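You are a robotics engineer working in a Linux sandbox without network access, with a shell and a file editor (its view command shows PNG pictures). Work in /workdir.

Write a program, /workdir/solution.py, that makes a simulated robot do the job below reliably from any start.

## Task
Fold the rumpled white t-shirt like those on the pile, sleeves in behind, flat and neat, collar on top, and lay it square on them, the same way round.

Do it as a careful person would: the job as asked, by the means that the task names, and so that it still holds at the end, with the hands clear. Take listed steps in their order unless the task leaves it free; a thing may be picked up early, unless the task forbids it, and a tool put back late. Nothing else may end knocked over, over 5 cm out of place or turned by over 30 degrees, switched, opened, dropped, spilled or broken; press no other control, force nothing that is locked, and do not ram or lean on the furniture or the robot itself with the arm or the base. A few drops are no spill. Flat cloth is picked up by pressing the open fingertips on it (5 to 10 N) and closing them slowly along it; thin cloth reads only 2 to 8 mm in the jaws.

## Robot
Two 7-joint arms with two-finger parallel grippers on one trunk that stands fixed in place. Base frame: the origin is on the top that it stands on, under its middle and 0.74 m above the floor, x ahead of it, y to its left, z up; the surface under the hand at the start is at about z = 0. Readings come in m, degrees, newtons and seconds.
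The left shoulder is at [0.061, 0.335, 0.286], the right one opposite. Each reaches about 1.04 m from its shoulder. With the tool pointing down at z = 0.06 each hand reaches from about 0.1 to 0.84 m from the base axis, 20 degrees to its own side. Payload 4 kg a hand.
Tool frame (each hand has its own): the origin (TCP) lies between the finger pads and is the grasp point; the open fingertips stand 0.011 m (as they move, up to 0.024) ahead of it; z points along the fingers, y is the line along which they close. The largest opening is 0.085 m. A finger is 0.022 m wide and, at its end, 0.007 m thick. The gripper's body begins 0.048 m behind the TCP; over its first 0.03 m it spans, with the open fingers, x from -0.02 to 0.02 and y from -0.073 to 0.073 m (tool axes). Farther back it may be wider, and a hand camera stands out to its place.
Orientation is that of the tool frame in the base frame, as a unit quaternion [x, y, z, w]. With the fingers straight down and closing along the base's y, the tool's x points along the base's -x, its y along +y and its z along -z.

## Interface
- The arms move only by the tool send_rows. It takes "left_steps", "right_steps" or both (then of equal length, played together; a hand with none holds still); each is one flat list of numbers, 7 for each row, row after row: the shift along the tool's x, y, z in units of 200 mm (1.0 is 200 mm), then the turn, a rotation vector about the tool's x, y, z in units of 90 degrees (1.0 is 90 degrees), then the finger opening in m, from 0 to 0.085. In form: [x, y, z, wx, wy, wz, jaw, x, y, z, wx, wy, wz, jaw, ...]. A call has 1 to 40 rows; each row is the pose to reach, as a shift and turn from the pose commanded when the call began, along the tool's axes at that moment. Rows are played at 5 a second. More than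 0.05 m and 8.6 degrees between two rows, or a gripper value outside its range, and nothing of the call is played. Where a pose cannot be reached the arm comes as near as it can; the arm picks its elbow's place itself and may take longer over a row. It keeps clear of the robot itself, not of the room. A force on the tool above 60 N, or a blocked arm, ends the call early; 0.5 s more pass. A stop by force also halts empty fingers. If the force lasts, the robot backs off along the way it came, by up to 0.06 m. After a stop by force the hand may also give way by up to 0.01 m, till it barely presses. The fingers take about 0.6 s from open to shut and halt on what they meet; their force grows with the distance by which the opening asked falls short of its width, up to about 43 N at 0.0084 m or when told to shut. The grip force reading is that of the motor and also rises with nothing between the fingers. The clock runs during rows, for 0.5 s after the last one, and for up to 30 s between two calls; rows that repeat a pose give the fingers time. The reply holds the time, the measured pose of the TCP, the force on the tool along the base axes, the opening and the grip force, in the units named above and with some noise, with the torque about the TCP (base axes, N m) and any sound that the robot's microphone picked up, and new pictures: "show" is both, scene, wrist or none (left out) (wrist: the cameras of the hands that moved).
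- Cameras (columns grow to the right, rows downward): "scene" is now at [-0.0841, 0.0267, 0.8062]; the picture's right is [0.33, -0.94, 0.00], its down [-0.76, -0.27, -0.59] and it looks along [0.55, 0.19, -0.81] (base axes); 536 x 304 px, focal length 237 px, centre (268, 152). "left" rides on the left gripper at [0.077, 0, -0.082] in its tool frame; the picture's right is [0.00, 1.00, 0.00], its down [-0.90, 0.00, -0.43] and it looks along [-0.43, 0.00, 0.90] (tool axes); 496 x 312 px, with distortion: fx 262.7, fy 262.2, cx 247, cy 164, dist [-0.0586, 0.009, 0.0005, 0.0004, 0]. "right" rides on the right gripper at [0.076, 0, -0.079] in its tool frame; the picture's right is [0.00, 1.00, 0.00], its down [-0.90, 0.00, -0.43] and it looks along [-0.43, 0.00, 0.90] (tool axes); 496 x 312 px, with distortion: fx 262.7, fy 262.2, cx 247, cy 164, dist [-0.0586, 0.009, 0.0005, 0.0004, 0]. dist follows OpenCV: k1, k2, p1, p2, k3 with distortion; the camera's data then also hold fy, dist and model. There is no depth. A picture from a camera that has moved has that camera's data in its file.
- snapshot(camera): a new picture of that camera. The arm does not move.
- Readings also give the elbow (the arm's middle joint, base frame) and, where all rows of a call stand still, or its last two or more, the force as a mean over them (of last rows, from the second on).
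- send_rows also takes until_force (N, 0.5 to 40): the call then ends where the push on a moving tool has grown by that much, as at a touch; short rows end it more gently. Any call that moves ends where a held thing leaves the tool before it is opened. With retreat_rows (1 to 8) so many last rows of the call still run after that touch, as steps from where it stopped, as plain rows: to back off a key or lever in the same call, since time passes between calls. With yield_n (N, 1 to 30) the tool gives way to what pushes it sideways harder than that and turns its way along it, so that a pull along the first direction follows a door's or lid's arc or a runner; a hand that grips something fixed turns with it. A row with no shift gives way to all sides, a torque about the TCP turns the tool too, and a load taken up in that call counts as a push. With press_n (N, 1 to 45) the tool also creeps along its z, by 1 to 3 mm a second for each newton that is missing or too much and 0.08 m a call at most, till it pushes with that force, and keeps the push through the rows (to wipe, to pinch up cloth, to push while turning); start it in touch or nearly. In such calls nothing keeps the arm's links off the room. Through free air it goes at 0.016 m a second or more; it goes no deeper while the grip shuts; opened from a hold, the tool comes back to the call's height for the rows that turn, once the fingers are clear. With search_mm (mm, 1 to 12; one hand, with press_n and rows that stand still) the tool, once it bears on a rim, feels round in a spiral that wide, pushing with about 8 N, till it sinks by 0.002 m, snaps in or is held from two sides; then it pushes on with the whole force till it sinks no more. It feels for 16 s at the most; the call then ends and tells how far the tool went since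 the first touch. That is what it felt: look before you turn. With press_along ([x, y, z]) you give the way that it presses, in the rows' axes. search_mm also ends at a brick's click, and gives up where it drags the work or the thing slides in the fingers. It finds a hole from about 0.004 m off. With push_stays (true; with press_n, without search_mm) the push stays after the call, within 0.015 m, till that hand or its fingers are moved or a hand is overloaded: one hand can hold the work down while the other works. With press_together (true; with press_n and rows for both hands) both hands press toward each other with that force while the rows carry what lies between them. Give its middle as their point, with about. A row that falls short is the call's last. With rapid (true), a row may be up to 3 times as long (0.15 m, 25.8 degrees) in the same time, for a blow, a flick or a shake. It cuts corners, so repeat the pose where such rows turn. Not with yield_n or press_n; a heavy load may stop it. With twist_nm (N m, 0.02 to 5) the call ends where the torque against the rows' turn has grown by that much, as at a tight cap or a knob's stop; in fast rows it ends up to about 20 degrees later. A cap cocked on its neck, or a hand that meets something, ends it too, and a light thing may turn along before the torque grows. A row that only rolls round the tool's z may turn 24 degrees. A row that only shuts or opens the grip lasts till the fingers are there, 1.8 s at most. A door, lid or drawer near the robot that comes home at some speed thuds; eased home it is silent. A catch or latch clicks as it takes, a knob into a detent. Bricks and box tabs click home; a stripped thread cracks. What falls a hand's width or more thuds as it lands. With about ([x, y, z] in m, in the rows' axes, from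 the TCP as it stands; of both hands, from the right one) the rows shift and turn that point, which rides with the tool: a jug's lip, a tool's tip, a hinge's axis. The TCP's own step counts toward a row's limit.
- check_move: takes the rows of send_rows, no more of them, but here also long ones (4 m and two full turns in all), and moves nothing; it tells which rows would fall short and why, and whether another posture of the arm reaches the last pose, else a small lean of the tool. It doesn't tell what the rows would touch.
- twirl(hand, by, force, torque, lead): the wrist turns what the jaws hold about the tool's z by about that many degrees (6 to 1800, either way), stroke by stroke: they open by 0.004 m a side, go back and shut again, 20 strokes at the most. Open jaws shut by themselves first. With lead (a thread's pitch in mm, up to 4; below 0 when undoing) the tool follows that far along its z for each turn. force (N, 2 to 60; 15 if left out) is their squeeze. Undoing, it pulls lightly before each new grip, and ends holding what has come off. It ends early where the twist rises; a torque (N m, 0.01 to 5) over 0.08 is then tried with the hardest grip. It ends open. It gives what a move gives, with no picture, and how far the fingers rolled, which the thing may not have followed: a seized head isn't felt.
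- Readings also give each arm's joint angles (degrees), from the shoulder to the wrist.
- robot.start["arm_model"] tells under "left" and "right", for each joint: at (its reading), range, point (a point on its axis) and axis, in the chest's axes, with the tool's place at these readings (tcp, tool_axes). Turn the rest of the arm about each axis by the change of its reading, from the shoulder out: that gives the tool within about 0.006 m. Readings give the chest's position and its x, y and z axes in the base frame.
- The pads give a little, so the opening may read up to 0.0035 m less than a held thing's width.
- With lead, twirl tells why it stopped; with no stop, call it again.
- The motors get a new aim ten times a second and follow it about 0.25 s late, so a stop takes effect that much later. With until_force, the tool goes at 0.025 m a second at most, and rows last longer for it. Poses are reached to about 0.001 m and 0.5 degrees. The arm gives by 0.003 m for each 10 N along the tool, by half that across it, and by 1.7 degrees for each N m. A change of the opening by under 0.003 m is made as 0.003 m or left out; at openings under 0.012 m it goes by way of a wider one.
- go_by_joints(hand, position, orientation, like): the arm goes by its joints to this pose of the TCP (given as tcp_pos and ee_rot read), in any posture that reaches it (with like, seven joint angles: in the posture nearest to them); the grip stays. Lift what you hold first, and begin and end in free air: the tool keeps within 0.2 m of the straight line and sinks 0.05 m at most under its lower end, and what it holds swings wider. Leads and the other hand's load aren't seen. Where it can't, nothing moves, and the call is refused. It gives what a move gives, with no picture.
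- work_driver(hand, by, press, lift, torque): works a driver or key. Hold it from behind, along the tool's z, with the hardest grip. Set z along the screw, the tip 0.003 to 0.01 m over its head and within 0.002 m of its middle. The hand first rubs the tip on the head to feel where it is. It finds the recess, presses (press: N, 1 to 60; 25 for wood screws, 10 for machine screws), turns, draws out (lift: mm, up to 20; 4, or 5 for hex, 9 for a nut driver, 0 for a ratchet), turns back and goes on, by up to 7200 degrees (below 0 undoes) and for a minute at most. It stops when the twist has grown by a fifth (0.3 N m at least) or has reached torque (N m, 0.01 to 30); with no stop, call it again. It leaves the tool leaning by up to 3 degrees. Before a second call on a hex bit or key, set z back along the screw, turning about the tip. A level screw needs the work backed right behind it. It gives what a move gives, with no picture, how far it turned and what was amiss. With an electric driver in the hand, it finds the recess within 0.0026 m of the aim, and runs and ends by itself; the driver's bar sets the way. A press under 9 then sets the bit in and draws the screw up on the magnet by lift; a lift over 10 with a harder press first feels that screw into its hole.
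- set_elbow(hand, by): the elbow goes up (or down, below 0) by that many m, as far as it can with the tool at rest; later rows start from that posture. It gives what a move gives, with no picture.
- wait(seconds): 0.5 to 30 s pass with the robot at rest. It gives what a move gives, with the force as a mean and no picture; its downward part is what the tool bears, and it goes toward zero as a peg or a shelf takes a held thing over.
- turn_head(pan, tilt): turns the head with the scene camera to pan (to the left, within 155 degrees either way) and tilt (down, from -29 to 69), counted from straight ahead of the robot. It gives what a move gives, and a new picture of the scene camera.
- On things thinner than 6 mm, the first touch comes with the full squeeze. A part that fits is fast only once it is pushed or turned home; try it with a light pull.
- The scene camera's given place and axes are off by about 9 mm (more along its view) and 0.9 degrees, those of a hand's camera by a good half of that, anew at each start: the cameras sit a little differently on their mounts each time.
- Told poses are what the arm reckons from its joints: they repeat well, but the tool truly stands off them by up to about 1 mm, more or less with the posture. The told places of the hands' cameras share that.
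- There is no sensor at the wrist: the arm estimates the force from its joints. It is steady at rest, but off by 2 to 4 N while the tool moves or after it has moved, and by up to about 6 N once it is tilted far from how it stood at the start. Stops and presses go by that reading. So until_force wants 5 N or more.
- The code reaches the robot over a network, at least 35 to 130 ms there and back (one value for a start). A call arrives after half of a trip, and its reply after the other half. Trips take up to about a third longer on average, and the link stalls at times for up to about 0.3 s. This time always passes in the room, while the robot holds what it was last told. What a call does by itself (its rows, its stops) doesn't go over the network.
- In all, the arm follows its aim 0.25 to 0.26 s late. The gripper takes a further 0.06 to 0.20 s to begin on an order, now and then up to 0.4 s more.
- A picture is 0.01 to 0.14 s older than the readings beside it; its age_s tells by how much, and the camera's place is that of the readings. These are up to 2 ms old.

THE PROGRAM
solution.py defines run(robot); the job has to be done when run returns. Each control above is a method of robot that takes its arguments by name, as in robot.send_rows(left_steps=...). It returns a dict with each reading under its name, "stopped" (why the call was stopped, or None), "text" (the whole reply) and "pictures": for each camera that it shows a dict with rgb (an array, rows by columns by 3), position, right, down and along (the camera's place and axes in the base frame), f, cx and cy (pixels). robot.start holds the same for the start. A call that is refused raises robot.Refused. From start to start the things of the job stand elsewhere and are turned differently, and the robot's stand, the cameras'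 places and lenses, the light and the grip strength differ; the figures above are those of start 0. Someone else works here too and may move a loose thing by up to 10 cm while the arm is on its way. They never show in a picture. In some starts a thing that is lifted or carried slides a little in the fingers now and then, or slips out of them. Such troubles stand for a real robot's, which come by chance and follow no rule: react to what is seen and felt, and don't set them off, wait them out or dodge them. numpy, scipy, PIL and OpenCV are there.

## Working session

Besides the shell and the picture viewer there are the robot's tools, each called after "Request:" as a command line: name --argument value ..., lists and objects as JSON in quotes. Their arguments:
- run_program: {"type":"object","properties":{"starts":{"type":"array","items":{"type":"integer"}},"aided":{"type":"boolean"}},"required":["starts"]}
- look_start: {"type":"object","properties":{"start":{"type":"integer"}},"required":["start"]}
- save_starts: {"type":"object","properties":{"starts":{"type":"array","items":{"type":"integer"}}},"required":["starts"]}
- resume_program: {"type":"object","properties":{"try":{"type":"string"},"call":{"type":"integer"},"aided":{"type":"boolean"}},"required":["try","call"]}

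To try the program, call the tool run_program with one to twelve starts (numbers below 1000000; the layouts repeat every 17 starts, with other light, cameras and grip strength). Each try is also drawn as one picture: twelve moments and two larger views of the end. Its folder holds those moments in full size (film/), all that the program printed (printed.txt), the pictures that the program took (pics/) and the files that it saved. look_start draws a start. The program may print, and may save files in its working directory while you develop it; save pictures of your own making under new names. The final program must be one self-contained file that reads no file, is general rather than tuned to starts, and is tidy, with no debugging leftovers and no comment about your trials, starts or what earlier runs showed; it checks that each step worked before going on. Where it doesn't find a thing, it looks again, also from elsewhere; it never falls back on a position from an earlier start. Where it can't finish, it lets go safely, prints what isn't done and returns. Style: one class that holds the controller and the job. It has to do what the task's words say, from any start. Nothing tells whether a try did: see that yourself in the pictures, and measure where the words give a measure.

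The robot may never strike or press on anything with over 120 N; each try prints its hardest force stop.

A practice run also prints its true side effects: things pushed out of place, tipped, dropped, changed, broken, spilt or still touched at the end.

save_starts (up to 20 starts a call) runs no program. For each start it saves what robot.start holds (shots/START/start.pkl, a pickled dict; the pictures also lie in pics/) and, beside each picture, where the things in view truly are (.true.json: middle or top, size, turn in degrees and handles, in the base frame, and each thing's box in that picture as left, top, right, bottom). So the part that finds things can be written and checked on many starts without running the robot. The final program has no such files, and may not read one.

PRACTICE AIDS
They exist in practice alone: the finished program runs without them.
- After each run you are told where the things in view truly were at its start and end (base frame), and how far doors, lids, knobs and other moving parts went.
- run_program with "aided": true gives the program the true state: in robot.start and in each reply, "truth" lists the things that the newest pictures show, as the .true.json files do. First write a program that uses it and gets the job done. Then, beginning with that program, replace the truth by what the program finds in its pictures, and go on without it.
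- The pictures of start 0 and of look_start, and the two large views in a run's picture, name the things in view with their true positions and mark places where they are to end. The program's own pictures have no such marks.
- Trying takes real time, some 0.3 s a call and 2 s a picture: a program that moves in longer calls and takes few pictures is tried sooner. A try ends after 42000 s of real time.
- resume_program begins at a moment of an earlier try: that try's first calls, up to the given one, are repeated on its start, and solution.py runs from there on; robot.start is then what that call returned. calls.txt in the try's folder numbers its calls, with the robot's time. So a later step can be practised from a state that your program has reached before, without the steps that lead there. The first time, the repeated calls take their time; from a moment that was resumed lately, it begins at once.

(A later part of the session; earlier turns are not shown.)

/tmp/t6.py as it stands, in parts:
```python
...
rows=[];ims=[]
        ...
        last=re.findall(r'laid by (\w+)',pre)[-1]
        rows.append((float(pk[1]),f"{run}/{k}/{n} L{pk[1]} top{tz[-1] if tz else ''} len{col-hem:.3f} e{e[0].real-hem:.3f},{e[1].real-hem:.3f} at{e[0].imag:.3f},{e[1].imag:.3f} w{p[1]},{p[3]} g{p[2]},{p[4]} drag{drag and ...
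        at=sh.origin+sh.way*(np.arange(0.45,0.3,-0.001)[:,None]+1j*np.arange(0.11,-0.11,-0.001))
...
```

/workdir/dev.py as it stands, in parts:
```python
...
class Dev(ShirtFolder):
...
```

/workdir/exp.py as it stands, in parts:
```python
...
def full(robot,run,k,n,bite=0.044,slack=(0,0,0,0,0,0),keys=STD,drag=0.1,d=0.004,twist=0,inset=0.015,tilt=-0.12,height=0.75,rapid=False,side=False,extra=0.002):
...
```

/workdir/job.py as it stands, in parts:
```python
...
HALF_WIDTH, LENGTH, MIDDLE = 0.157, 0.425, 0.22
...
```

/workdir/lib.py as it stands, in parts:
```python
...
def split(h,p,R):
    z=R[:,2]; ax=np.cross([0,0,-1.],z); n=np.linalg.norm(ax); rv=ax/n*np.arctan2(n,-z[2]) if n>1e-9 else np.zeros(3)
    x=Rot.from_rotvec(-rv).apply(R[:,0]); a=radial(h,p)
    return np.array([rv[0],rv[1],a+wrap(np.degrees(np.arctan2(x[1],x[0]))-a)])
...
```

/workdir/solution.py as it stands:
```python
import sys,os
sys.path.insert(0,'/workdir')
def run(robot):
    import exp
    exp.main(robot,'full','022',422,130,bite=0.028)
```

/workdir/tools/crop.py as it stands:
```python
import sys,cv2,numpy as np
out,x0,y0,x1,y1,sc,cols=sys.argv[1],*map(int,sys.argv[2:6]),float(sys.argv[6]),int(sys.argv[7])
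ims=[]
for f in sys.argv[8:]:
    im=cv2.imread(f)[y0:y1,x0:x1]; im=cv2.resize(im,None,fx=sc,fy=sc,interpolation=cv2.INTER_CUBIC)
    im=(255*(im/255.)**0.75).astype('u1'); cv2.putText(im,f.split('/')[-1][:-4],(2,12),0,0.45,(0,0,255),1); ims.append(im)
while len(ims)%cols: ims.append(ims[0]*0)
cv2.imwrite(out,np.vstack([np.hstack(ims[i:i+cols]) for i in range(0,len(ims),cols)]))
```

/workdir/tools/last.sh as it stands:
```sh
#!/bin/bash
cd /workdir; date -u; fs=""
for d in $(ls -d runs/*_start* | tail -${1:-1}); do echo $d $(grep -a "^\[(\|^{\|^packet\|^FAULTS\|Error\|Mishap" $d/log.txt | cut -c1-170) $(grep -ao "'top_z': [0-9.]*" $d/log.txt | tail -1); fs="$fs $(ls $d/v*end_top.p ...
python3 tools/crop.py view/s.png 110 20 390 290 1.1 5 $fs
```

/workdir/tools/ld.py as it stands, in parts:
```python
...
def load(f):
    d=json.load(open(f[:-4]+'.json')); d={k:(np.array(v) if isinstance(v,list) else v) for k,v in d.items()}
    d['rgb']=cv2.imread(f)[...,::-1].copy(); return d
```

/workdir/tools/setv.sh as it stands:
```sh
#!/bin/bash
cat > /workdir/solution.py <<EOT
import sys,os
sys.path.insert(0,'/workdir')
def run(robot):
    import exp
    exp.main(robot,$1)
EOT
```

View /workdir/view/s.png

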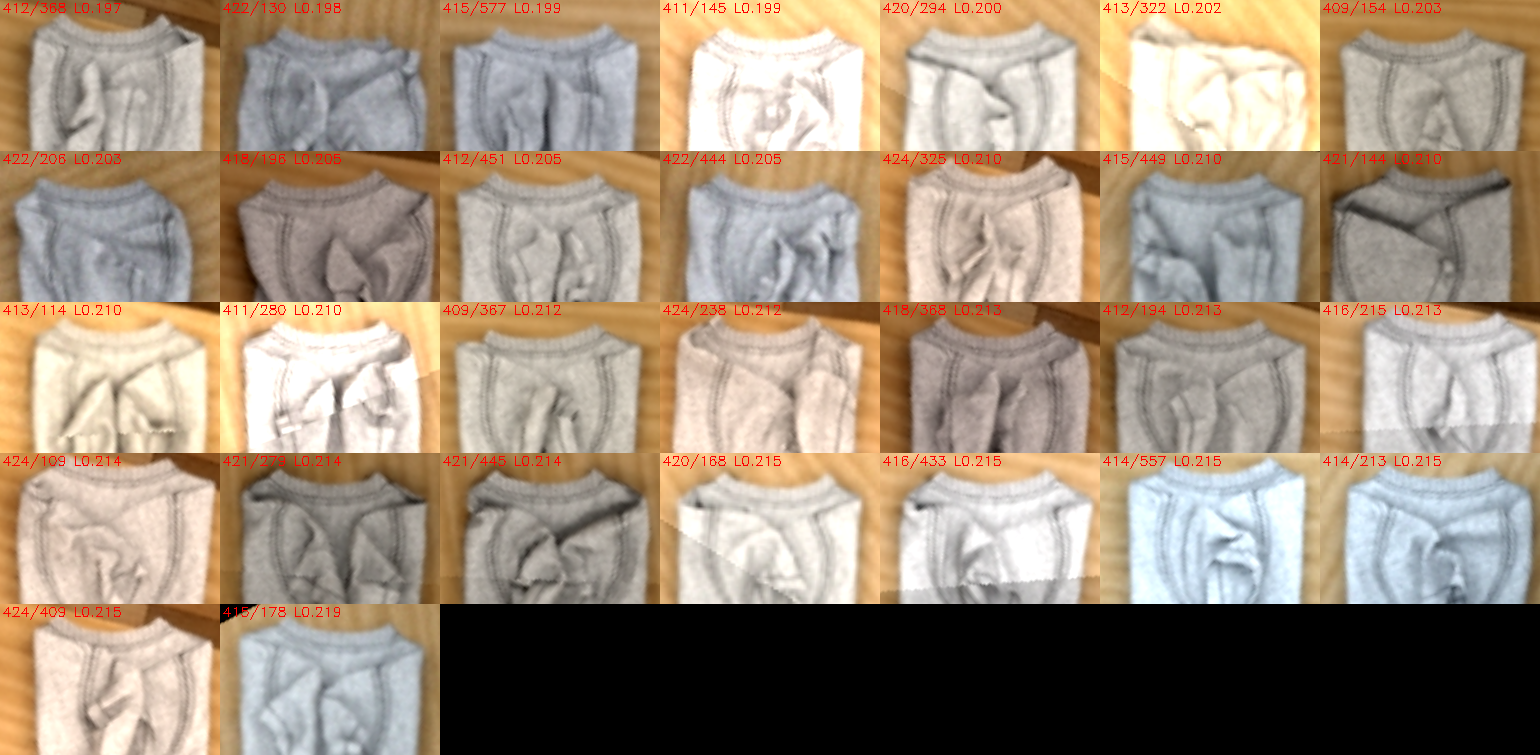

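```bash
cd /workdir && grep -a -m1 "TRUE" runs/022_start422/log.txt; python3 - <<'EOF'
s=open('/tmp/t6.py').read()
s=s.replace("        rows.append((float(pk[1]),f\"{run}","        tr=eval(re.findall(r'TRUE (.*)',pre)[-1]); L=lambda p:(complex(*p[:2])-sh.origin)/sh.way; te=[x for kk,x in tr.items() if 'edge' in kk or kk=='top_middle' or 'neck' in kk or 'collar' in kk][0]; hc=[L(p).real for p in tr['own_corners'][:2]]\n        tr2=eval(re.findall(r'TRUE (.*)',post[:pk.start()])[-1]); te2=[x for kk,x in tr2.items() if 'edge' in kk or kk=='top_middle' or 'neck' in kk or 'collar' in kk][0]; hc2=np.mean([L(p).real for p in tr2['own_corners'][:2]])\n        rows.append((float(pk[1]),f\"{k}/{n} L{pk[1]} top{tz[-1]} hem{hem:.3f} col{col:.3f} | true hem{hc[0]:.3f},{hc[1]:.3f} neck{L(te).real:.3f} z{te[2]} len{L(te).real-np.mean(hc):.3f} | e-neck {e[0].real-L(te).real:.3f} {e[1].real-L(te).real:.3f} | after neck-hem {L(te2).real-hc2:.3f} z{te2[2]}\"));(((0,f\"{run}").replace("{last}\"))","{last}\")))")
open('/tmp/t7.py','w').write(s)
EOF
python3 /tmp/t7.py 022
```

```text
   TRUE {'centre': [0.326, 0.342, 0.024], 'corners': [[0.354, 0.468, 0.012], [0.226, 0.304, 0.011], [0.319, 0.224, 0.002], [0.433, 0.401, 0.027]], 'top_z': 0.068, 'own_corners': [[0.347, 0.364, 0.001], [0.322, 0.362, 0.001], [0.298, 0.295, 0.001], [0.296, 0.418, 0.007]], 'lies_open': 0.24, 'neck': [0.359, 0.291, 0.01]}
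412/368 L0.197 top0.049 hem0.000 col0.427 | true hem0.004,0.014 neck0.421 z0.002 len0.412 | e-neck -0.017 0.008 | after neck-hem 0.025 z0.036
422/130 L0.198 top0.058 hem0.002 col0.414 | true hem0.010,0.006 neck0.416 z0.002 len0.408 | e-neck -0.012 -0.008 | after neck-hem 0.038 z0.042
415/577 L0.199 top0.066 hem-0.005 col0.418 | true hem0.043,0.031 neck0.409 z0.002 len0.372 | e-neck 0.008 -0.001 | after neck-hem 0.012 z0.037
411/145 L0.199 top0.06 hem0.001 col0.417 | true hem0.045,0.000 neck0.410 z0.002 len0.388 | e-neck 0.000 0.004 | after neck-hem 0.011 z0.047
420/294 L0.200 top0.055 hem-0.003 col0.420 | true hem0.003,-0.004 neck0.415 z0.002 len0.415 | e-neck 0.002 0.003 | after neck-hem 0.044 z0.035
413/322 L0.202 top0.053 hem0.001 col0.429 | true hem0.002,0.018 neck0.406 z0.002 len0.395 | e-neck -0.009 0.026 | after neck-hem 0.035 z0.031
409/154 L0.203 top0.046 hem0.003 col0.415 | true hem0.016,0.009 neck0.410 z0.002 len0.397 | e-neck -0.003 0.005 | after neck-hem -0.006 z0.021
422/206 L0.203 top0.046 hem0.000 col0.418 | true hem0.047,0.001 neck0.415 z0.002 len0.391 | e-neck -0.010 0.005 | after neck-hem -0.018 z0.02
418/196 L0.205 top0.043 hem-0.001 col0.422 | true hem0.004,-0.002 neck0.415 z0.002 len0.414 | e-neck -0.002 -0.002 | after neck-hem 0.046 z0.029
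412/451 L0.205 top0.057 hem-0.005 col0.422 | true hem-0.006,0.010 neck0.419 z0.002 len0.417 | e-neck -0.006 -0.002 | after neck-hem 0.027 z0.046
422/444 L0.205 top0.053 hem0.001 col0.419 | true hem0.010,0.003 neck0.417 z0.002 len0.411 | e-neck -0.006 0.002 | after neck-hem -0.006 z0.016
424/325 L0.210 top0.066 hem0.001 col0.431 | true hem0.014,0.013 neck0.424 z0.002 len0.410 | e-neck -0.017 0.005 | after neck-hem 0.033 z0.048
415/449 L0.210 top0.053 hem-0.001 col0.424 | true hem0.005,0.007 neck0.418 z0.002 len0.412 | e-neck -0.004 0.008 | after neck-hem 0.056 z0.03
421/144 L0.210 top0.046 hem-0.001 col0.428 | true hem0.027,0.017 neck0.422 z0.002 len0.400 | e-neck 0.010 -0.008 | after neck-hem 0.003 z0.015
413/114 L0.210 top0.042 hem-0.004 col0.428 | true hem0.005,0.032 neck0.419 z0.002 len0.401 | e-neck 0.000 0.006 | after neck-hem -0.013 z0.011
411/280 L0.210 top0.045 hem-0.001 col0.425 | true hem0.002,-0.003 neck0.418 z0.002 len0.419 | e-neck 0.004 0.002 | after neck-hem 0.008 z0.017
409/367 L0.212 top0.035 hem0.000 col0.420 | true hem0.004,0.003 neck0.417 z0.002 len0.414 | e-neck -0.001 -0.004 | after neck-hem -0.009 z0.021
424/238 L0.212 top0.041 hem-0.000 col0.428 | true hem0.010,0.006 neck0.416 z0.002 len0.408 | e-neck 0.001 0.011 | after neck-hem -0.002 z0.007
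418/368 L0.213 top0.042 hem-0.004 col0.426 | true hem0.000,0.005 neck0.416 z0.002 len0.414 | e-neck -0.006 0.009 | after neck-hem -0.008 z0.025
412/194 L0.213 top0.035 hem-0.001 col0.426 | true hem0.001,0.007 neck0.424 z0.002 len0.420 | e-neck -0.008 -0.006 | after neck-hem -0.003 z0.012
416/215 L0.213 top0.047 hem-0.001 col0.436 | true hem0.007,0.022 neck0.430 z0.002 len0.415 | e-neck -0.002 0.007 | after neck-hem 0.029 z0.035
424/109 L0.214 top0.042 hem0.000 col0.440 | true hem0.007,0.021 neck0.434 z0.002 len0.420 | e-neck -0.020 -0.003 | after neck-hem -0.017 z0.015
421/279 L0.214 top0.042 hem-0.002 col0.427 | true hem0.005,0.018 neck0.419 z0.002 len0.407 | e-neck -0.004 0.008 | after neck-hem -0.015 z0.01
421/445 L0.214 top0.042 hem-0.003 col0.427 | true hem0.005,0.019 neck0.420 z0.002 len0.407 | e-neck -0.001 0.007 | after neck-hem -0.014 z0.013
420/168 L0.215 top0.042 hem-0.002 col0.424 | true hem0.020,0.024 neck0.417 z0.002 len0.395 | e-neck 0.002 0.002 | after neck-hem -0.032 z0.007
416/433 L0.215 top0.049 hem-0.004 col0.427 | true hem0.001,0.010 neck0.420 z0.002 len0.415 | e-neck -0.002 -0.001 | after neck-hem 0.014 z0.038
414/557 L0.215 top0.045 hem-0.002 col0.438 | true hem0.006,0.016 neck0.424 z0.004 len0.413 | e-neck 0.011 0.005 | after neck-hem 0.003 z0.018
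414/213 L0.215 top0.039 hem-0.003 col0.432 | true hem0.007,0.038 neck0.419 z0.002 len0.397 | e-neck 0.003 0.005 | after neck-hem -0.000 z0.012
424/409 L0.215 top0.041 hem0.000 col0.431 | true hem0.008,0.010 neck0.421 z0.002 len0.413 | e-neck -0.017 0.016 | after neck-hem -0.012 z0.016
415/178 L0.219 top0.046 hem-0.004 col0.430 | true hem-0.005,0.018 neck0.422 z0.002 len0.416 | e-neck -0.003 0.004 | after neck-hem -0.004 z0.007
```

```bash
cd /workdir && cat > /tmp/t.py <<'EOF'
import sys; sys.path.insert(0,'/workdir'); import os; os.makedirs('/tmp/x',exist_ok=True); os.chdir('/tmp/x')
import exp; from exp import *
out=sys.stdout
r=SimpleNamespace(start=pickle.load(open(f'/workdir/shots/{422%17}/start.pkl','rb')),Refused=Exception)
def stop(*a): raise KeyError
Dev.approach=stop
for kw in [dict(side=0.025,bite=0.028),dict(side=0.025,bite=0.028,tilt=-0.25),dict(twist=0.6,bite=0.04,inset=0.008),dict(twist=-0.6,bite=0.04,inset=0.008)]:
    try: full(r,'022',422,130,**kw)
    except KeyError: pass
    sys.stdout=out; t=open('log.txt').read(); print(kw,t[t.index('cost'):][:330])
EOF
python3 /tmp/t.py
```

```text
{'side': 0.025, 'bite': 0.028} cost 2.8441063480276925 [[[ 0.171  0.096  0.125  0.856  0.159  0.     0.   ]
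  [ 0.188  0.084  0.024  0.856  0.091 -0.079  0.   ]
  [ 0.126  0.012  0.032  0.856 -0.047 -0.237  0.   ]
  [ 0.126  0.012  0.032  0.856 -0.047 -0.237  0.   ]
  [ 0.157  0.048  0.129  0.856  0.091 -0.079  0.   ]
  [ 0.235  0.14   0.171  0.856  0.228  0.
{'side': 0.025, 'bite': 0.028, 'tilt': -0.25} cost 26.773493275444803 [[[ 0.167  0.096  0.125  0.856  0.326 -0.006  0.   ]
  [ 0.184  0.084  0.024  0.856  0.257 -0.085  0.   ]
  [ 0.124  0.014  0.032  0.856  0.052 -0.322  0.   ]
  [ 0.124  0.014  0.032  0.856  0.052 -0.322  0.   ]
  [ 0.153  0.048  0.129  0.856  0.257 -0.085  0.   ]
  [ 0.231  0.14   0.171  0.856  0.395  0.
{'twist': 0.6, 'bite': 0.04, 'inset': 0.008} cost 1.6904220466452287 [[[ 0.176  0.082  0.125  1.827  0.116  0.03   0.   ]
  [ 0.196  0.087  0.024  1.827  0.116  0.03   0.   ]
  [ 0.131  0.012  0.032  1.827  0.116  0.03   0.   ]
  [ 0.131  0.012  0.032  1.827  0.116  0.03   0.   ]
  [ 0.163  0.049  0.124  1.827  0.116  0.03   0.   ]
  [ 0.241  0.138  0.164  1.827  0.09   0.
{'twist': -0.6, 'bite': 0.04, 'inset': 0.008} cost 6.4003325130472986 [[[ 0.16   0.094  0.125 -0.114  0.118  0.107  0.   ]
  [ 0.167  0.114  0.024 -0.114 -0.09   0.131  0.   ]
  [ 0.104  0.038  0.032 -0.114 -0.194  0.143  0.   ]
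  [ 0.104  0.038  0.032 -0.114 -0.194  0.143  0.   ]
  [ 0.129  0.077  0.124 -0.114  0.118  0.107  0.   ]
  [ 0.209  0.168  0.164 -0.114  0.014  0.
```

```bash
cd /workdir && tools/setv.sh "'full','022',422,130,side=0.025,bite=0.028,keys=[(0,-0.003,0,0.017),(0.005,-0.012,0.008,0.032)]"
```

```text
(no output)
```

Request:
resume_program --try "022_start422" --call 130

```text
start 422: the program ran to its end; ended at 449 s after 9 calls; force stops 0; side effects: none; picture: runs/029_start422/film.png
truly, at the start (base frame, m): white printed t-shirt middle [0.326, 0.342, 0.024], its own corners (two of the hem, then the upper outer ends) [[0.347, 0.364, 0.001], [0.322, 0.362, 0.001], [0.298, 0.295, 0.001], [0.296, 0.418, 0.007]], the middle of its top edge [0.359, 0.291, 0.01], 24% lying open; folded t-shirt middle [0.561, 0.576, 0.031], turned -139.0 degrees; folded t-shirt middle [0.568, 0.569, 0.01], turned -141.0 degrees
truly, at the end (base frame, m): white printed t-shirt middle [0.382, 0.221, 0.017], its own corners (two of the hem, then the upper outer ends) [[0.378, 0.283, 0.009], [0.428, 0.247, 0.006], [0.441, 0.252, 0.004], [0.411, 0.251, 0.015]], the middle of its top edge [0.371, 0.211, 0.03], 22% lying open; folded t-shirt middle [0.561, 0.576, 0.031], turned -139.0 degrees; folded t-shirt middle [0.568, 0.569, 0.01], turned -141.0 degrees
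```

```bash
cd /workdir && tools/setv.sh "'full','022',422,130,bite=0.036,extra=0.012,keys=[(0,0,0.008,0.0),(0,0,0.008,0.015),(0.02,0,0.014,0.015),(0.06,0,0.024,0.015)]"
```

```text
(no output)
```

Request:
resume_program --try "022_start422" --call 130

```text
start 422: the program ran to its end; ended at 446 s after 9 calls; force stops 0; side effects: none; picture: runs/030_start422/film.png
truly, at the start (base frame, m): white printed t-shirt middle [0.326, 0.342, 0.024], its own corners (two of the hem, then the upper outer ends) [[0.347, 0.364, 0.001], [0.322, 0.362, 0.001], [0.298, 0.295, 0.001], [0.296, 0.418, 0.007]], the middle of its top edge [0.359, 0.291, 0.01], 24% lying open; folded t-shirt middle [0.561, 0.576, 0.031], turned -139.0 degrees; folded t-shirt middle [0.568, 0.569, 0.01], turned -141.0 degrees
truly, at the end (base frame, m): white printed t-shirt middle [0.377, 0.194, 0.014], its own corners (two of the hem, then the upper outer ends) [[0.384, 0.294, 0.01], [0.44, 0.263, 0.01], [0.446, 0.181, 0.017], [0.387, 0.192, 0.01]], the middle of its top edge [0.439, 0.289, 0.021], 27% lying open; folded t-shirt middle [0.561, 0.576, 0.031], turned -139.0 degrees; folded t-shirt middle [0.568, 0.569, 0.01], turned -141.0 degrees
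```

```bash
cd /workdir && tools/last.sh 2; for r in 029 030; do grep -a " w0" runs/$r*/log.txt | sed -n 5,6p; done;  python3 tools/crop.py view/s.png 100 20 400 300 1.7 3 runs/029_start422/v*end_*.png runs/030_start422/v*end_*.png
```

```text
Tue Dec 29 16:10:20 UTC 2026
runs/029_start422 {'bite': 0.028, 'slack': (0, 0, 0, 0, 0, 0), 'keys': [(0, -0.003, 0, 0.017), (0.005, -0.012, 0.008, 0.032)], 'twist': 0, 'd': 0.004, 'side': 0.025, 'rapid': False, 'extra packet 0.180x0.183 fill 0.93 (0.375,0.213) 49 FAULTS frontinf
runs/030_start422 {'bite': 0.036, 'slack': (0, 0, 0, 0, 0, 0), 'keys': [(0, 0, 0.008, 0.0), (0, 0, 0.008, 0.015), (0.02, 0, 0.014, 0.015), (0.06, 0, 0.024, 0.015)], 'twist': 0, 'd': 0.004, packet 0.211x0.185 fill 0.92 (0.380,0.201) 58 FAULTS pleats1.41 bulges0.34 middle0.82 corners0.56 size0.32
     l [0.28, 0.003, 0.028] F[0.6, -0.6, 3.7] w0.0051 g31.0 q[47, 40, -6, 111, -5, 35, 84]
     r [0.189, 0.085, 0.027] F[0.2, 0.4, 4.1] w0.0064 g18.1 q[76, 42, -1, 106, 12, 36, -38]
     l [0.291, -0.0, 0.028] F[-2.7, -1.3, 4.9] w0.0048 g31.0 q[59, 41, 1, 107, 6, 40, -22]
     r [0.182, 0.1, 0.028] F[-1.7, -1.1, 5.7] w0.0064 g4.4 q[86, 42, 4, 107, 21, 34, 38]
```

View /workdir/view/s.png

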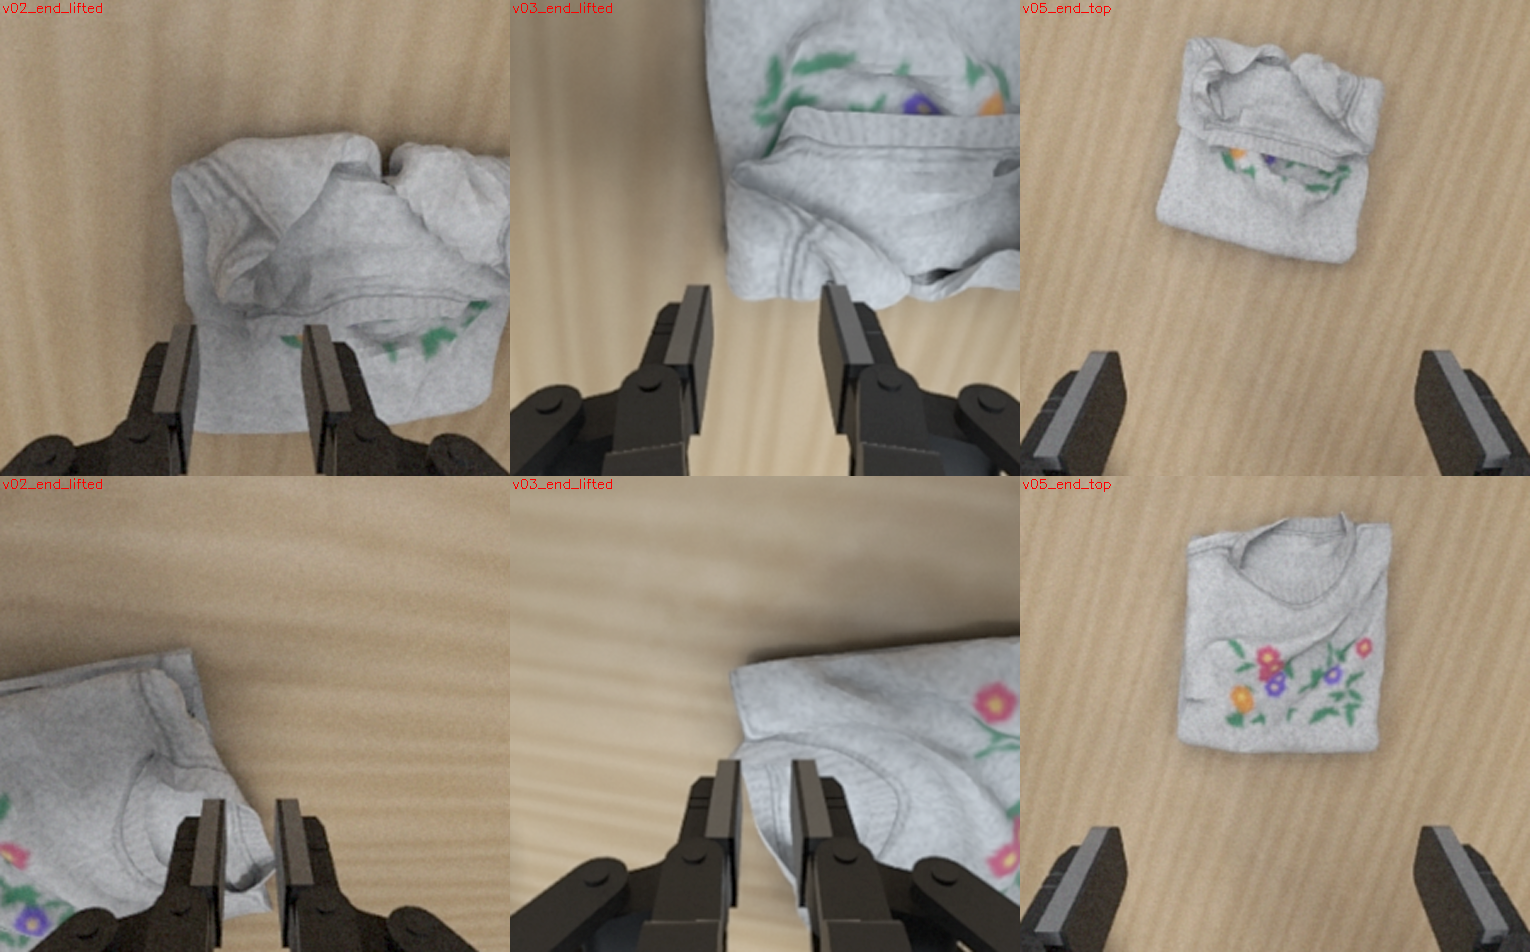

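```bash
cd /workdir && tools/setv.sh "'full','022',422,130,bite=0.036,extra=0.012"
```

```text
(no output)
```

Request:
resume_program --try "022_start422" --call 130

```text
start 422: the program ran to its end; ended at 446 s after 9 calls; force stops 0; side effects: none; picture: runs/031_start422/film.png
truly, at the start (base frame, m): white printed t-shirt middle [0.326, 0.342, 0.024], its own corners (two of the hem, then the upper outer ends) [[0.347, 0.364, 0.001], [0.322, 0.362, 0.001], [0.298, 0.295, 0.001], [0.296, 0.418, 0.007]], the middle of its top edge [0.359, 0.291, 0.01], 24% lying open; folded t-shirt middle [0.561, 0.576, 0.031], turned -139.0 degrees; folded t-shirt middle [0.568, 0.569, 0.01], turned -141.0 degrees
truly, at the end (base frame, m): white printed t-shirt middle [0.359, 0.182, 0.013], its own corners (two of the hem, then the upper outer ends) [[0.384, 0.28, 0.01], [0.435, 0.241, 0.015], [0.408, 0.179, 0.018], [0.37, 0.18, 0.015]], the middle of its top edge [0.42, 0.276, 0.019], 26% lying open; folded t-shirt middle [0.561, 0.576, 0.031], turned -139.0 degrees; folded t-shirt middle [0.568, 0.569, 0.01], turned -141.0 degrees
```

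```bash
cd /workdir && tools/setv.sh "'full','022',422,130,bite=0.044,extra=0.002,keys=[(0,0,0.008,0.018),(0.02,0,0.014,0.018),(0.055,0,0.024,0.018)]"
```

```text
(no output)
```

Request:
resume_program --try "022_start422" --call 130

```text
start 422: the program ran to its end; ended at 444 s after 9 calls; force stops 0; side effects: none; picture: runs/032_start422/film.png
truly, at the start (base frame, m): white printed t-shirt middle [0.326, 0.342, 0.024], its own corners (two of the hem, then the upper outer ends) [[0.347, 0.364, 0.001], [0.322, 0.362, 0.001], [0.298, 0.295, 0.001], [0.296, 0.418, 0.007]], the middle of its top edge [0.359, 0.291, 0.01], 24% lying open; folded t-shirt middle [0.561, 0.576, 0.031], turned -139.0 degrees; folded t-shirt middle [0.568, 0.569, 0.01], turned -141.0 degrees
truly, at the end (base frame, m): white printed t-shirt middle [0.36, 0.187, 0.014], its own corners (two of the hem, then the upper outer ends) [[0.384, 0.286, 0.01], [0.435, 0.247, 0.015], [0.43, 0.166, 0.01], [0.378, 0.181, 0.008]], the middle of its top edge [0.396, 0.231, 0.037], 25% lying open; folded t-shirt middle [0.561, 0.576, 0.031], turned -139.0 degrees; folded t-shirt middle [0.568, 0.569, 0.01], turned -141.0 degrees
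```

```bash
cd /workdir && tools/last.sh 2 | sed 's/.*packet/packet/'; for r in 031 032; do grep -a " w0" runs/$r*/log.txt | sed -n 5,6p; done;  python3 tools/crop.py view/s.png 100 20 400 300 1.4 3 runs/031_start422/v*end_*.png runs/032_start422/v*end_*.png
```

```text
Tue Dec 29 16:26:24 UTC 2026
packet 0.211x0.183 fill 0.91 (0.363,0.189) 52 FAULTS pleats0.94 bulges0.41 middle0.78 corners0.63 size0.33
packet 0.198x0.181 fill 0.94 (0.359,0.188) 52 FAULTS pleats0.75 bulges0.27 middle0.66 corners0.42 size0.89
     l [0.292, -0.0, 0.028] F[-2.8, -1.4, 4.9] w0.0048 g31.0 q[58, 42, 0, 106, 7, 40, -23]
     r [0.183, 0.1, 0.029] F[-0.7, -2.0, 5.0] w0.0067 g5.0 q[86, 42, 4, 106, 21, 34, 38]
     l [0.295, 0.005, 0.027] F[-2.8, -0.9, 4.0] w0.0061 g8.6 q[45, 43, -18, 107, 25, 42, -39]
     r [0.187, 0.107, 0.028] F[-0.6, -2.3, 3.1] w0.0045 g30.7 q[85, 43, 3, 105, 21, 35, 39]
```

View /workdir/view/s.png

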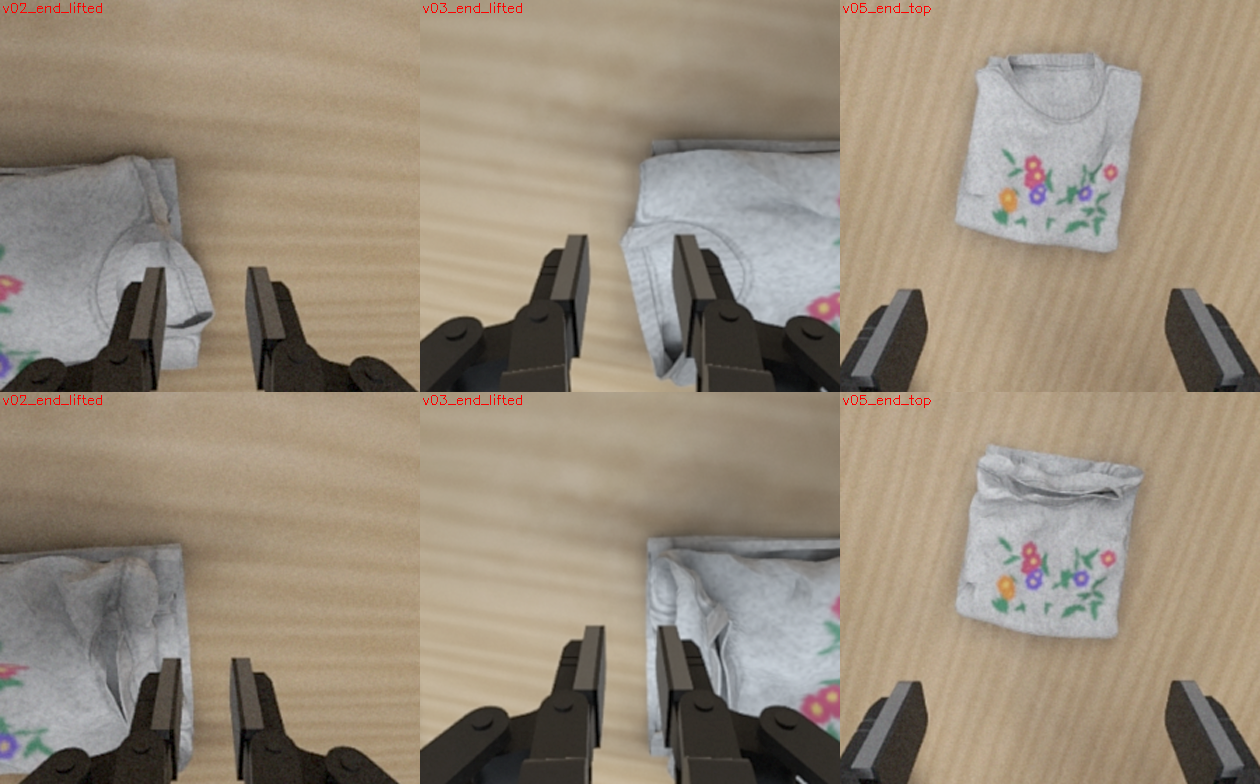

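```bash
cd /workdir && grep -ah -A3 "  CHECK" runs/022_*/log.txt | grep -av "^\[\|^     [lr] \|^--" | cut -c1-260 | head -14; grep -an "^HANDLE\|^DRAG\|^packet\|^FAULTS\|trying again\|not good\|^SLID\|^CARRY\|^flat\|^sides\|^pilebox" runs/022_start422/log.txt | awk -F: '$1>1150' | cut -c1-190 | head -50; sed -n 107,122p job.py
```

```text
  CHECK right hand would fall short: row 27 (row 27: joint 4, 7 at its end (1 is at the shoulder); short by 0.019 m and 0.0 degrees; another posture of the arm reaches the last pose)
trying again: the arms would fall short
  CHECK right hand would fall short: row 27 (row 27: joint 4, 7 at its end (1 is at the shoulder); short by 0.02 m and 0.0 degrees; another posture of the arm reaches the last pose)
trying again: the arms would fall short
  CHECK right hand would fall short: row 27 (row 27: joint 4, 7 at its end (1 is at the shoulder); short by 0.012 m and 0.0 degrees; another posture of the arm reaches the last pose)
trying again: the arms would fall short
  CHECK left hand would fall short: row 14, 15 (row 14: the arm would meet the robot's body; short by 0.019 m and 4.0 degrees; another posture of the arm reaches the last pose)
trying again: the arms would fall short
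  CHECK left hand would fall short: row 15, 16, 17, 18, 19, 20, 21, 22, 23, 24, 25 (row 15: the arm would meet the robot's body; short by 0.044 m and 5.0 degrees; another posture of the arm reaches the last pose)
trying again: the arms would fall short
  CHECK left hand would fall short: row 13, 14, 15, 16, 17, 18, 19, 20, 21, 22, 23 (row 13: the arm would meet the robot's body; short by 0.041 m and 5.0 degrees; another posture of the arm reaches the last pose)
trying again: the arms would fall short
  CHECK left hand would fall short: row 12 (row 12: the arm would meet the other arm; short by 0.015 m and 2.0 degrees; another posture of the arm reaches the last pose)
trying again: the arms would fall short
1169:sides 0.084 0.089 m0.97 -1 (-0.002,0.001) (0.451,0.338)
1170:HANDLE fold_in_half cost 3.6 total 14.4 {'right': ['(0.166,0.095)', 6, '(0.305,0.274)', 0, 0], 'left': ['(0.271,0.003)', 6, '(0.419,0.184)', 0, 6]}
1171:DRAG 0.1
1192:pilebox ['pile_has_moved', 'stack'] (0.557,0.583) -41 0.218x0.181 z 0.032 fill 0.93 [([0.561, 0.579, 0.031], -131.0), ([0.56, 0.581, 0.01], -132.0)]
1201:packet 0.205x0.187 fill 0.92 (0.335,0.192) 52
1202:FAULTS packet pleats0.38 bulges0.21 middle0.57 corners0.59 size0.60
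1203:CARRY bite 0.052
1204:HANDLE carry cost 29.6 total 135.5 {'left': ['(0.315,0.277)', 10, '(0.500,0.175)', -96, 10], 'right': ['(0.428,0.189)', 21, '(0.395,0.070)', -96, 10]}
1205:trying again: the arms cannot do that there
1216:packet 0.206x0.186 fill 0.92 (0.335,0.192) 52
1217:FAULTS packet pleats0.41 bulges0.21 middle0.52 corners0.56 size0.52
1218:CARRY bite 0.052
1219:HANDLE carry cost 33.0 total 138.2 {'left': ['(0.316,0.278)', 10, '(0.411,0.159)', -96, 10], 'right': ['(0.429,0.189)', 21, '(0.306,0.054)', -96, 10]}
1220:trying again: the arms cannot do that there
1231:packet 0.206x0.186 fill 0.92 (0.335,0.192) 52
1232:FAULTS packet pleats0.38 bulges0.21 middle0.51 corners0.56 size0.53
1233:CARRY bite 0.052
1234:HANDLE carry cost 21.8 total 129.4 {'right': ['(0.319,0.275)', 14, '(0.368,0.184)', 0, 10], 'left': ['(0.430,0.188)', 23, '(0.483,0.096)', 0, 0]}
1235:trying again: the arms cannot do that there
1248:packet 0.207x0.192 fill 0.91 (0.333,0.192) 51
1249:FAULTS packet pleats1.00 bulges0.24 middle0.65 corners0.62 size0.49
1250:CARRY bite 0.052
1251:HANDLE carry cost 19.9 total 121.2 {'left': ['(0.315,0.278)', 10, '(0.493,0.095)', -126, 10], 'right': ['(0.428,0.187)', 23, '(0.349,0.056)', -126, 10]}
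1252:trying again: the arms cannot do that there
1263:packet 0.206x0.196 fill 0.92 (0.333,0.192) 52
1264:FAULTS packet pleats4.09 bulges0.27 middle0.80 corners0.59 size0.55
1265:not good enough: the folded shirt is not neat (pleats)
1272:flat m0.34 e12.0 shainf (0.155,0.447) -73
1275:HANDLE draw_out cost 0.8 total -8.0 {'left': ['(0.369,0.254)', 0, '(0.407,0.288)', 27, 0]}
1316:HANDLE draw_out cost 0.4 total 0.7 {'left': ['(0.406,0.123)', 0, '(0.151,-0.074)', -74, 0]}
1355:HANDLE draw_out cost 0.7 total 0.7 {'left': ['(0.284,0.136)', 0, '(0.390,0.350)', 27, 0]}
1404:HANDLE open_up cost 0.3 total 1.1 {'left': ['(0.393,0.333)', 0, '(0.612,0.228)', -19, 0], 'right': ['(0.275,-0.037)', 0, '(0.376,-0.080)', -19, 0]}
1438:flat m0.52 e13.7 shainf (0.227,0.277) -44
1441:HANDLE draw_out cost 0.3 total -5.7 {'left': ['(0.284,0.049)', 0, '(0.582,0.078)', 140, 0]}
1478:HANDLE open_up cost 0.6 total 1.5 {'left': ['(0.584,0.062)', 10, '(0.603,0.223)', 55, 10], 'right': ['(0.215,0.076)', 0, '(0.382,-0.073)', 55, 0]}
1517:flat m0.54 e14.9 shainf (0.242,-0.025) 45
1520:HANDLE draw_out cost 0.3 total -5.7 {'left': ['(0.261,0.114)', 10, '(0.582,0.078)', 148, 0]}
1559:HANDLE open_up cost 0.6 total 1.5 {'left': ['(0.583,0.063)', 10, '(0.606,0.226)', 48, 10], 'right': ['(0.207,0.035)', 0, '(0.379,-0.076)', 48, 0]}
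1596:flat m0.76 e8.9 shainf (0.249,0.259) -35
1600:HANDLE lay_face_down cost 5.6 total 11.8 {'left': ['(0.353,0.352)', 0, '(0.593,0.070)', -39, 21], 'right': ['(0.225,0.112)', 0, '(0.342,-0.034)', -39, 0]}
def combinations(*choices):
    """Every combination of the choices, as one flat array for each."""
    return [part.ravel() for part in np.meshgrid(*choices)]


def over(value, limit, scale):
    """A cost that grows with the square of what goes beyond a limit."""
    return (np.maximum(value - limit, 0) / scale) ** 2


def box_distance(at, box):
    local = (at - box.centre) / box.way
    a, b = np.abs(local.real) - box.length / 2, np.abs(local.imag) - box.width / 2
    return np.hypot(np.maximum(a, 0), np.maximum(b, 0)) + np.minimum(np.maximum(a, b), 0)
```

```bash
cd /workdir && ls runs/022_start422/v*packet.png; python3 tools/crop.py view/s.png 60 60 204 204 2.2 5 $(ls runs/022_start422/v*packet.png | tail -5); sed -n 1193,1264p runs/022_start422/log.txt | grep -a -A1 "shoot_from" | grep -a "^     " | cut -c1-40 | tr '\n' ' '; cat > /tmp/t8.py <<'EOF'
import sys; sys.path[:0]=['/workdir','/workdir/tools']
from rp import *
for d in sorted(glob.glob(f'runs/022_*')):
    k=int(d.split('start')[1]); log=open(d+'/log.txt').read()
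    for m in re.finditer(r'\nHANDLE fold_in_half (.*)',log):
        pre,post=log[:m.start()],log[m.end():m.end()+9000]
        pk=re.search(r'\npacket (\S+)x(\S+) fill \S+ \((\S+),(\S+)\) (\S+)',post)
        if not pk or 'HANDLE' in post[:pk.start()]: continue
        x,y=map(float,re.findall(r'^sides \S+ \S+ m.*\((\S+),(\S+)\)$',pre,re.M)[-1]); w=-np.exp(1j*np.radians(float(pk[5])))
        drag=float(re.search(r'DRAG (\S+)',post)[1]); L=float(pk[1])
        print(drag,L,np.round((complex(float(pk[3]),float(pk[4]))-complex(x,y))/w-drag-LENGTH/4,3))
EOF
python3 /tmp/t8.py | sort | tr '\n' ';'
```

```text
runs/022_start422/v09_packet.png
runs/022_start422/v16_packet.png
runs/022_start422/v17_packet.png
runs/022_start422/v54_packet.png
runs/022_start422/v55_packet.png
runs/022_start422/v56_packet.png
runs/022_start422/v57_packet.png
runs/022_start422/v58_packet.png
     r [0.188, 0.154, 0.3] F[0.3, 0.0, -      r [0.302, 0.135, 0.317] F[1.5, 0.1,      r [0.302, 0.135, 0.317] F[1.4, 0.1,      r [0.335, 0.192, 0.325] F[0.8, -0.6      r [0.335, 0.192, 0.325] F[0.8, -0.6      l [0.471, 0.616, 0.3] F[1.1, -0.3,       r [0.335, 0.192, 0.325] F[0.8, -0.7      r [0.469, -0.042, 0.301] F[0.6, 1.2      l [0.35, 0.184, 0.328] F[0.0, 0.7,       l [0.351, 0.184, 0.328] F[0.0, 0.8,      l [0.394, 0.162, 0.338] F[-0.9, 0.1      l [0.393, 0.162, 0.338] F[-1.1, 0.2 0.0 0.199 (-0.011-0.003j);0.0 0.203 (-0.015+0.01j);0.0 0.21 (-0.018-0.002j);0.0 0.219 (-0.014+0.004j);0.05 0.197 (-0.008-0.002j);0.05 0.199 (-0.056+0.005j);0.05 0.203 (-0.019-0.007j);0.05 0.21 (-0.034+0.006j);0.05 0.212 (-0.02+0.009j);0.05 0.213 (-0.016+0.003j);0.05 0.213 (-0.02-0.008j);0.05 0.214 (-0.021+0.002j);0.05 0.215 (-0.009-0.004j);0.05 0.215 (-0.013-0.007j);0.05 0.215 (-0.023-0.013j);0.1 0.198 (-0.029-0.02j);0.1 0.205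 (-0.016-0.016j);0.1 0.205 (-0.019+0.006j);0.1 0.205 (-0.02-0.002j);0.1 0.21 (-0.008-0.003j);0.1 0.21 (-0.017-0.004j);0.1 0.21 (-0.018+0.007j);0.1 0.212 (-0.013-0.006j);0.1 0.213 (-0.01-0.006j);0.1 0.214 (-0.023-0.019j);0.1 0.214 (-0.023-0.02j);0.15 0.2 (-0.026-0.012j);0.15 0.202 (-0.03-0.01j);0.15 0.215 (-0.019-0.001j);0.15 0.215 (-0.019-0.011j);
```

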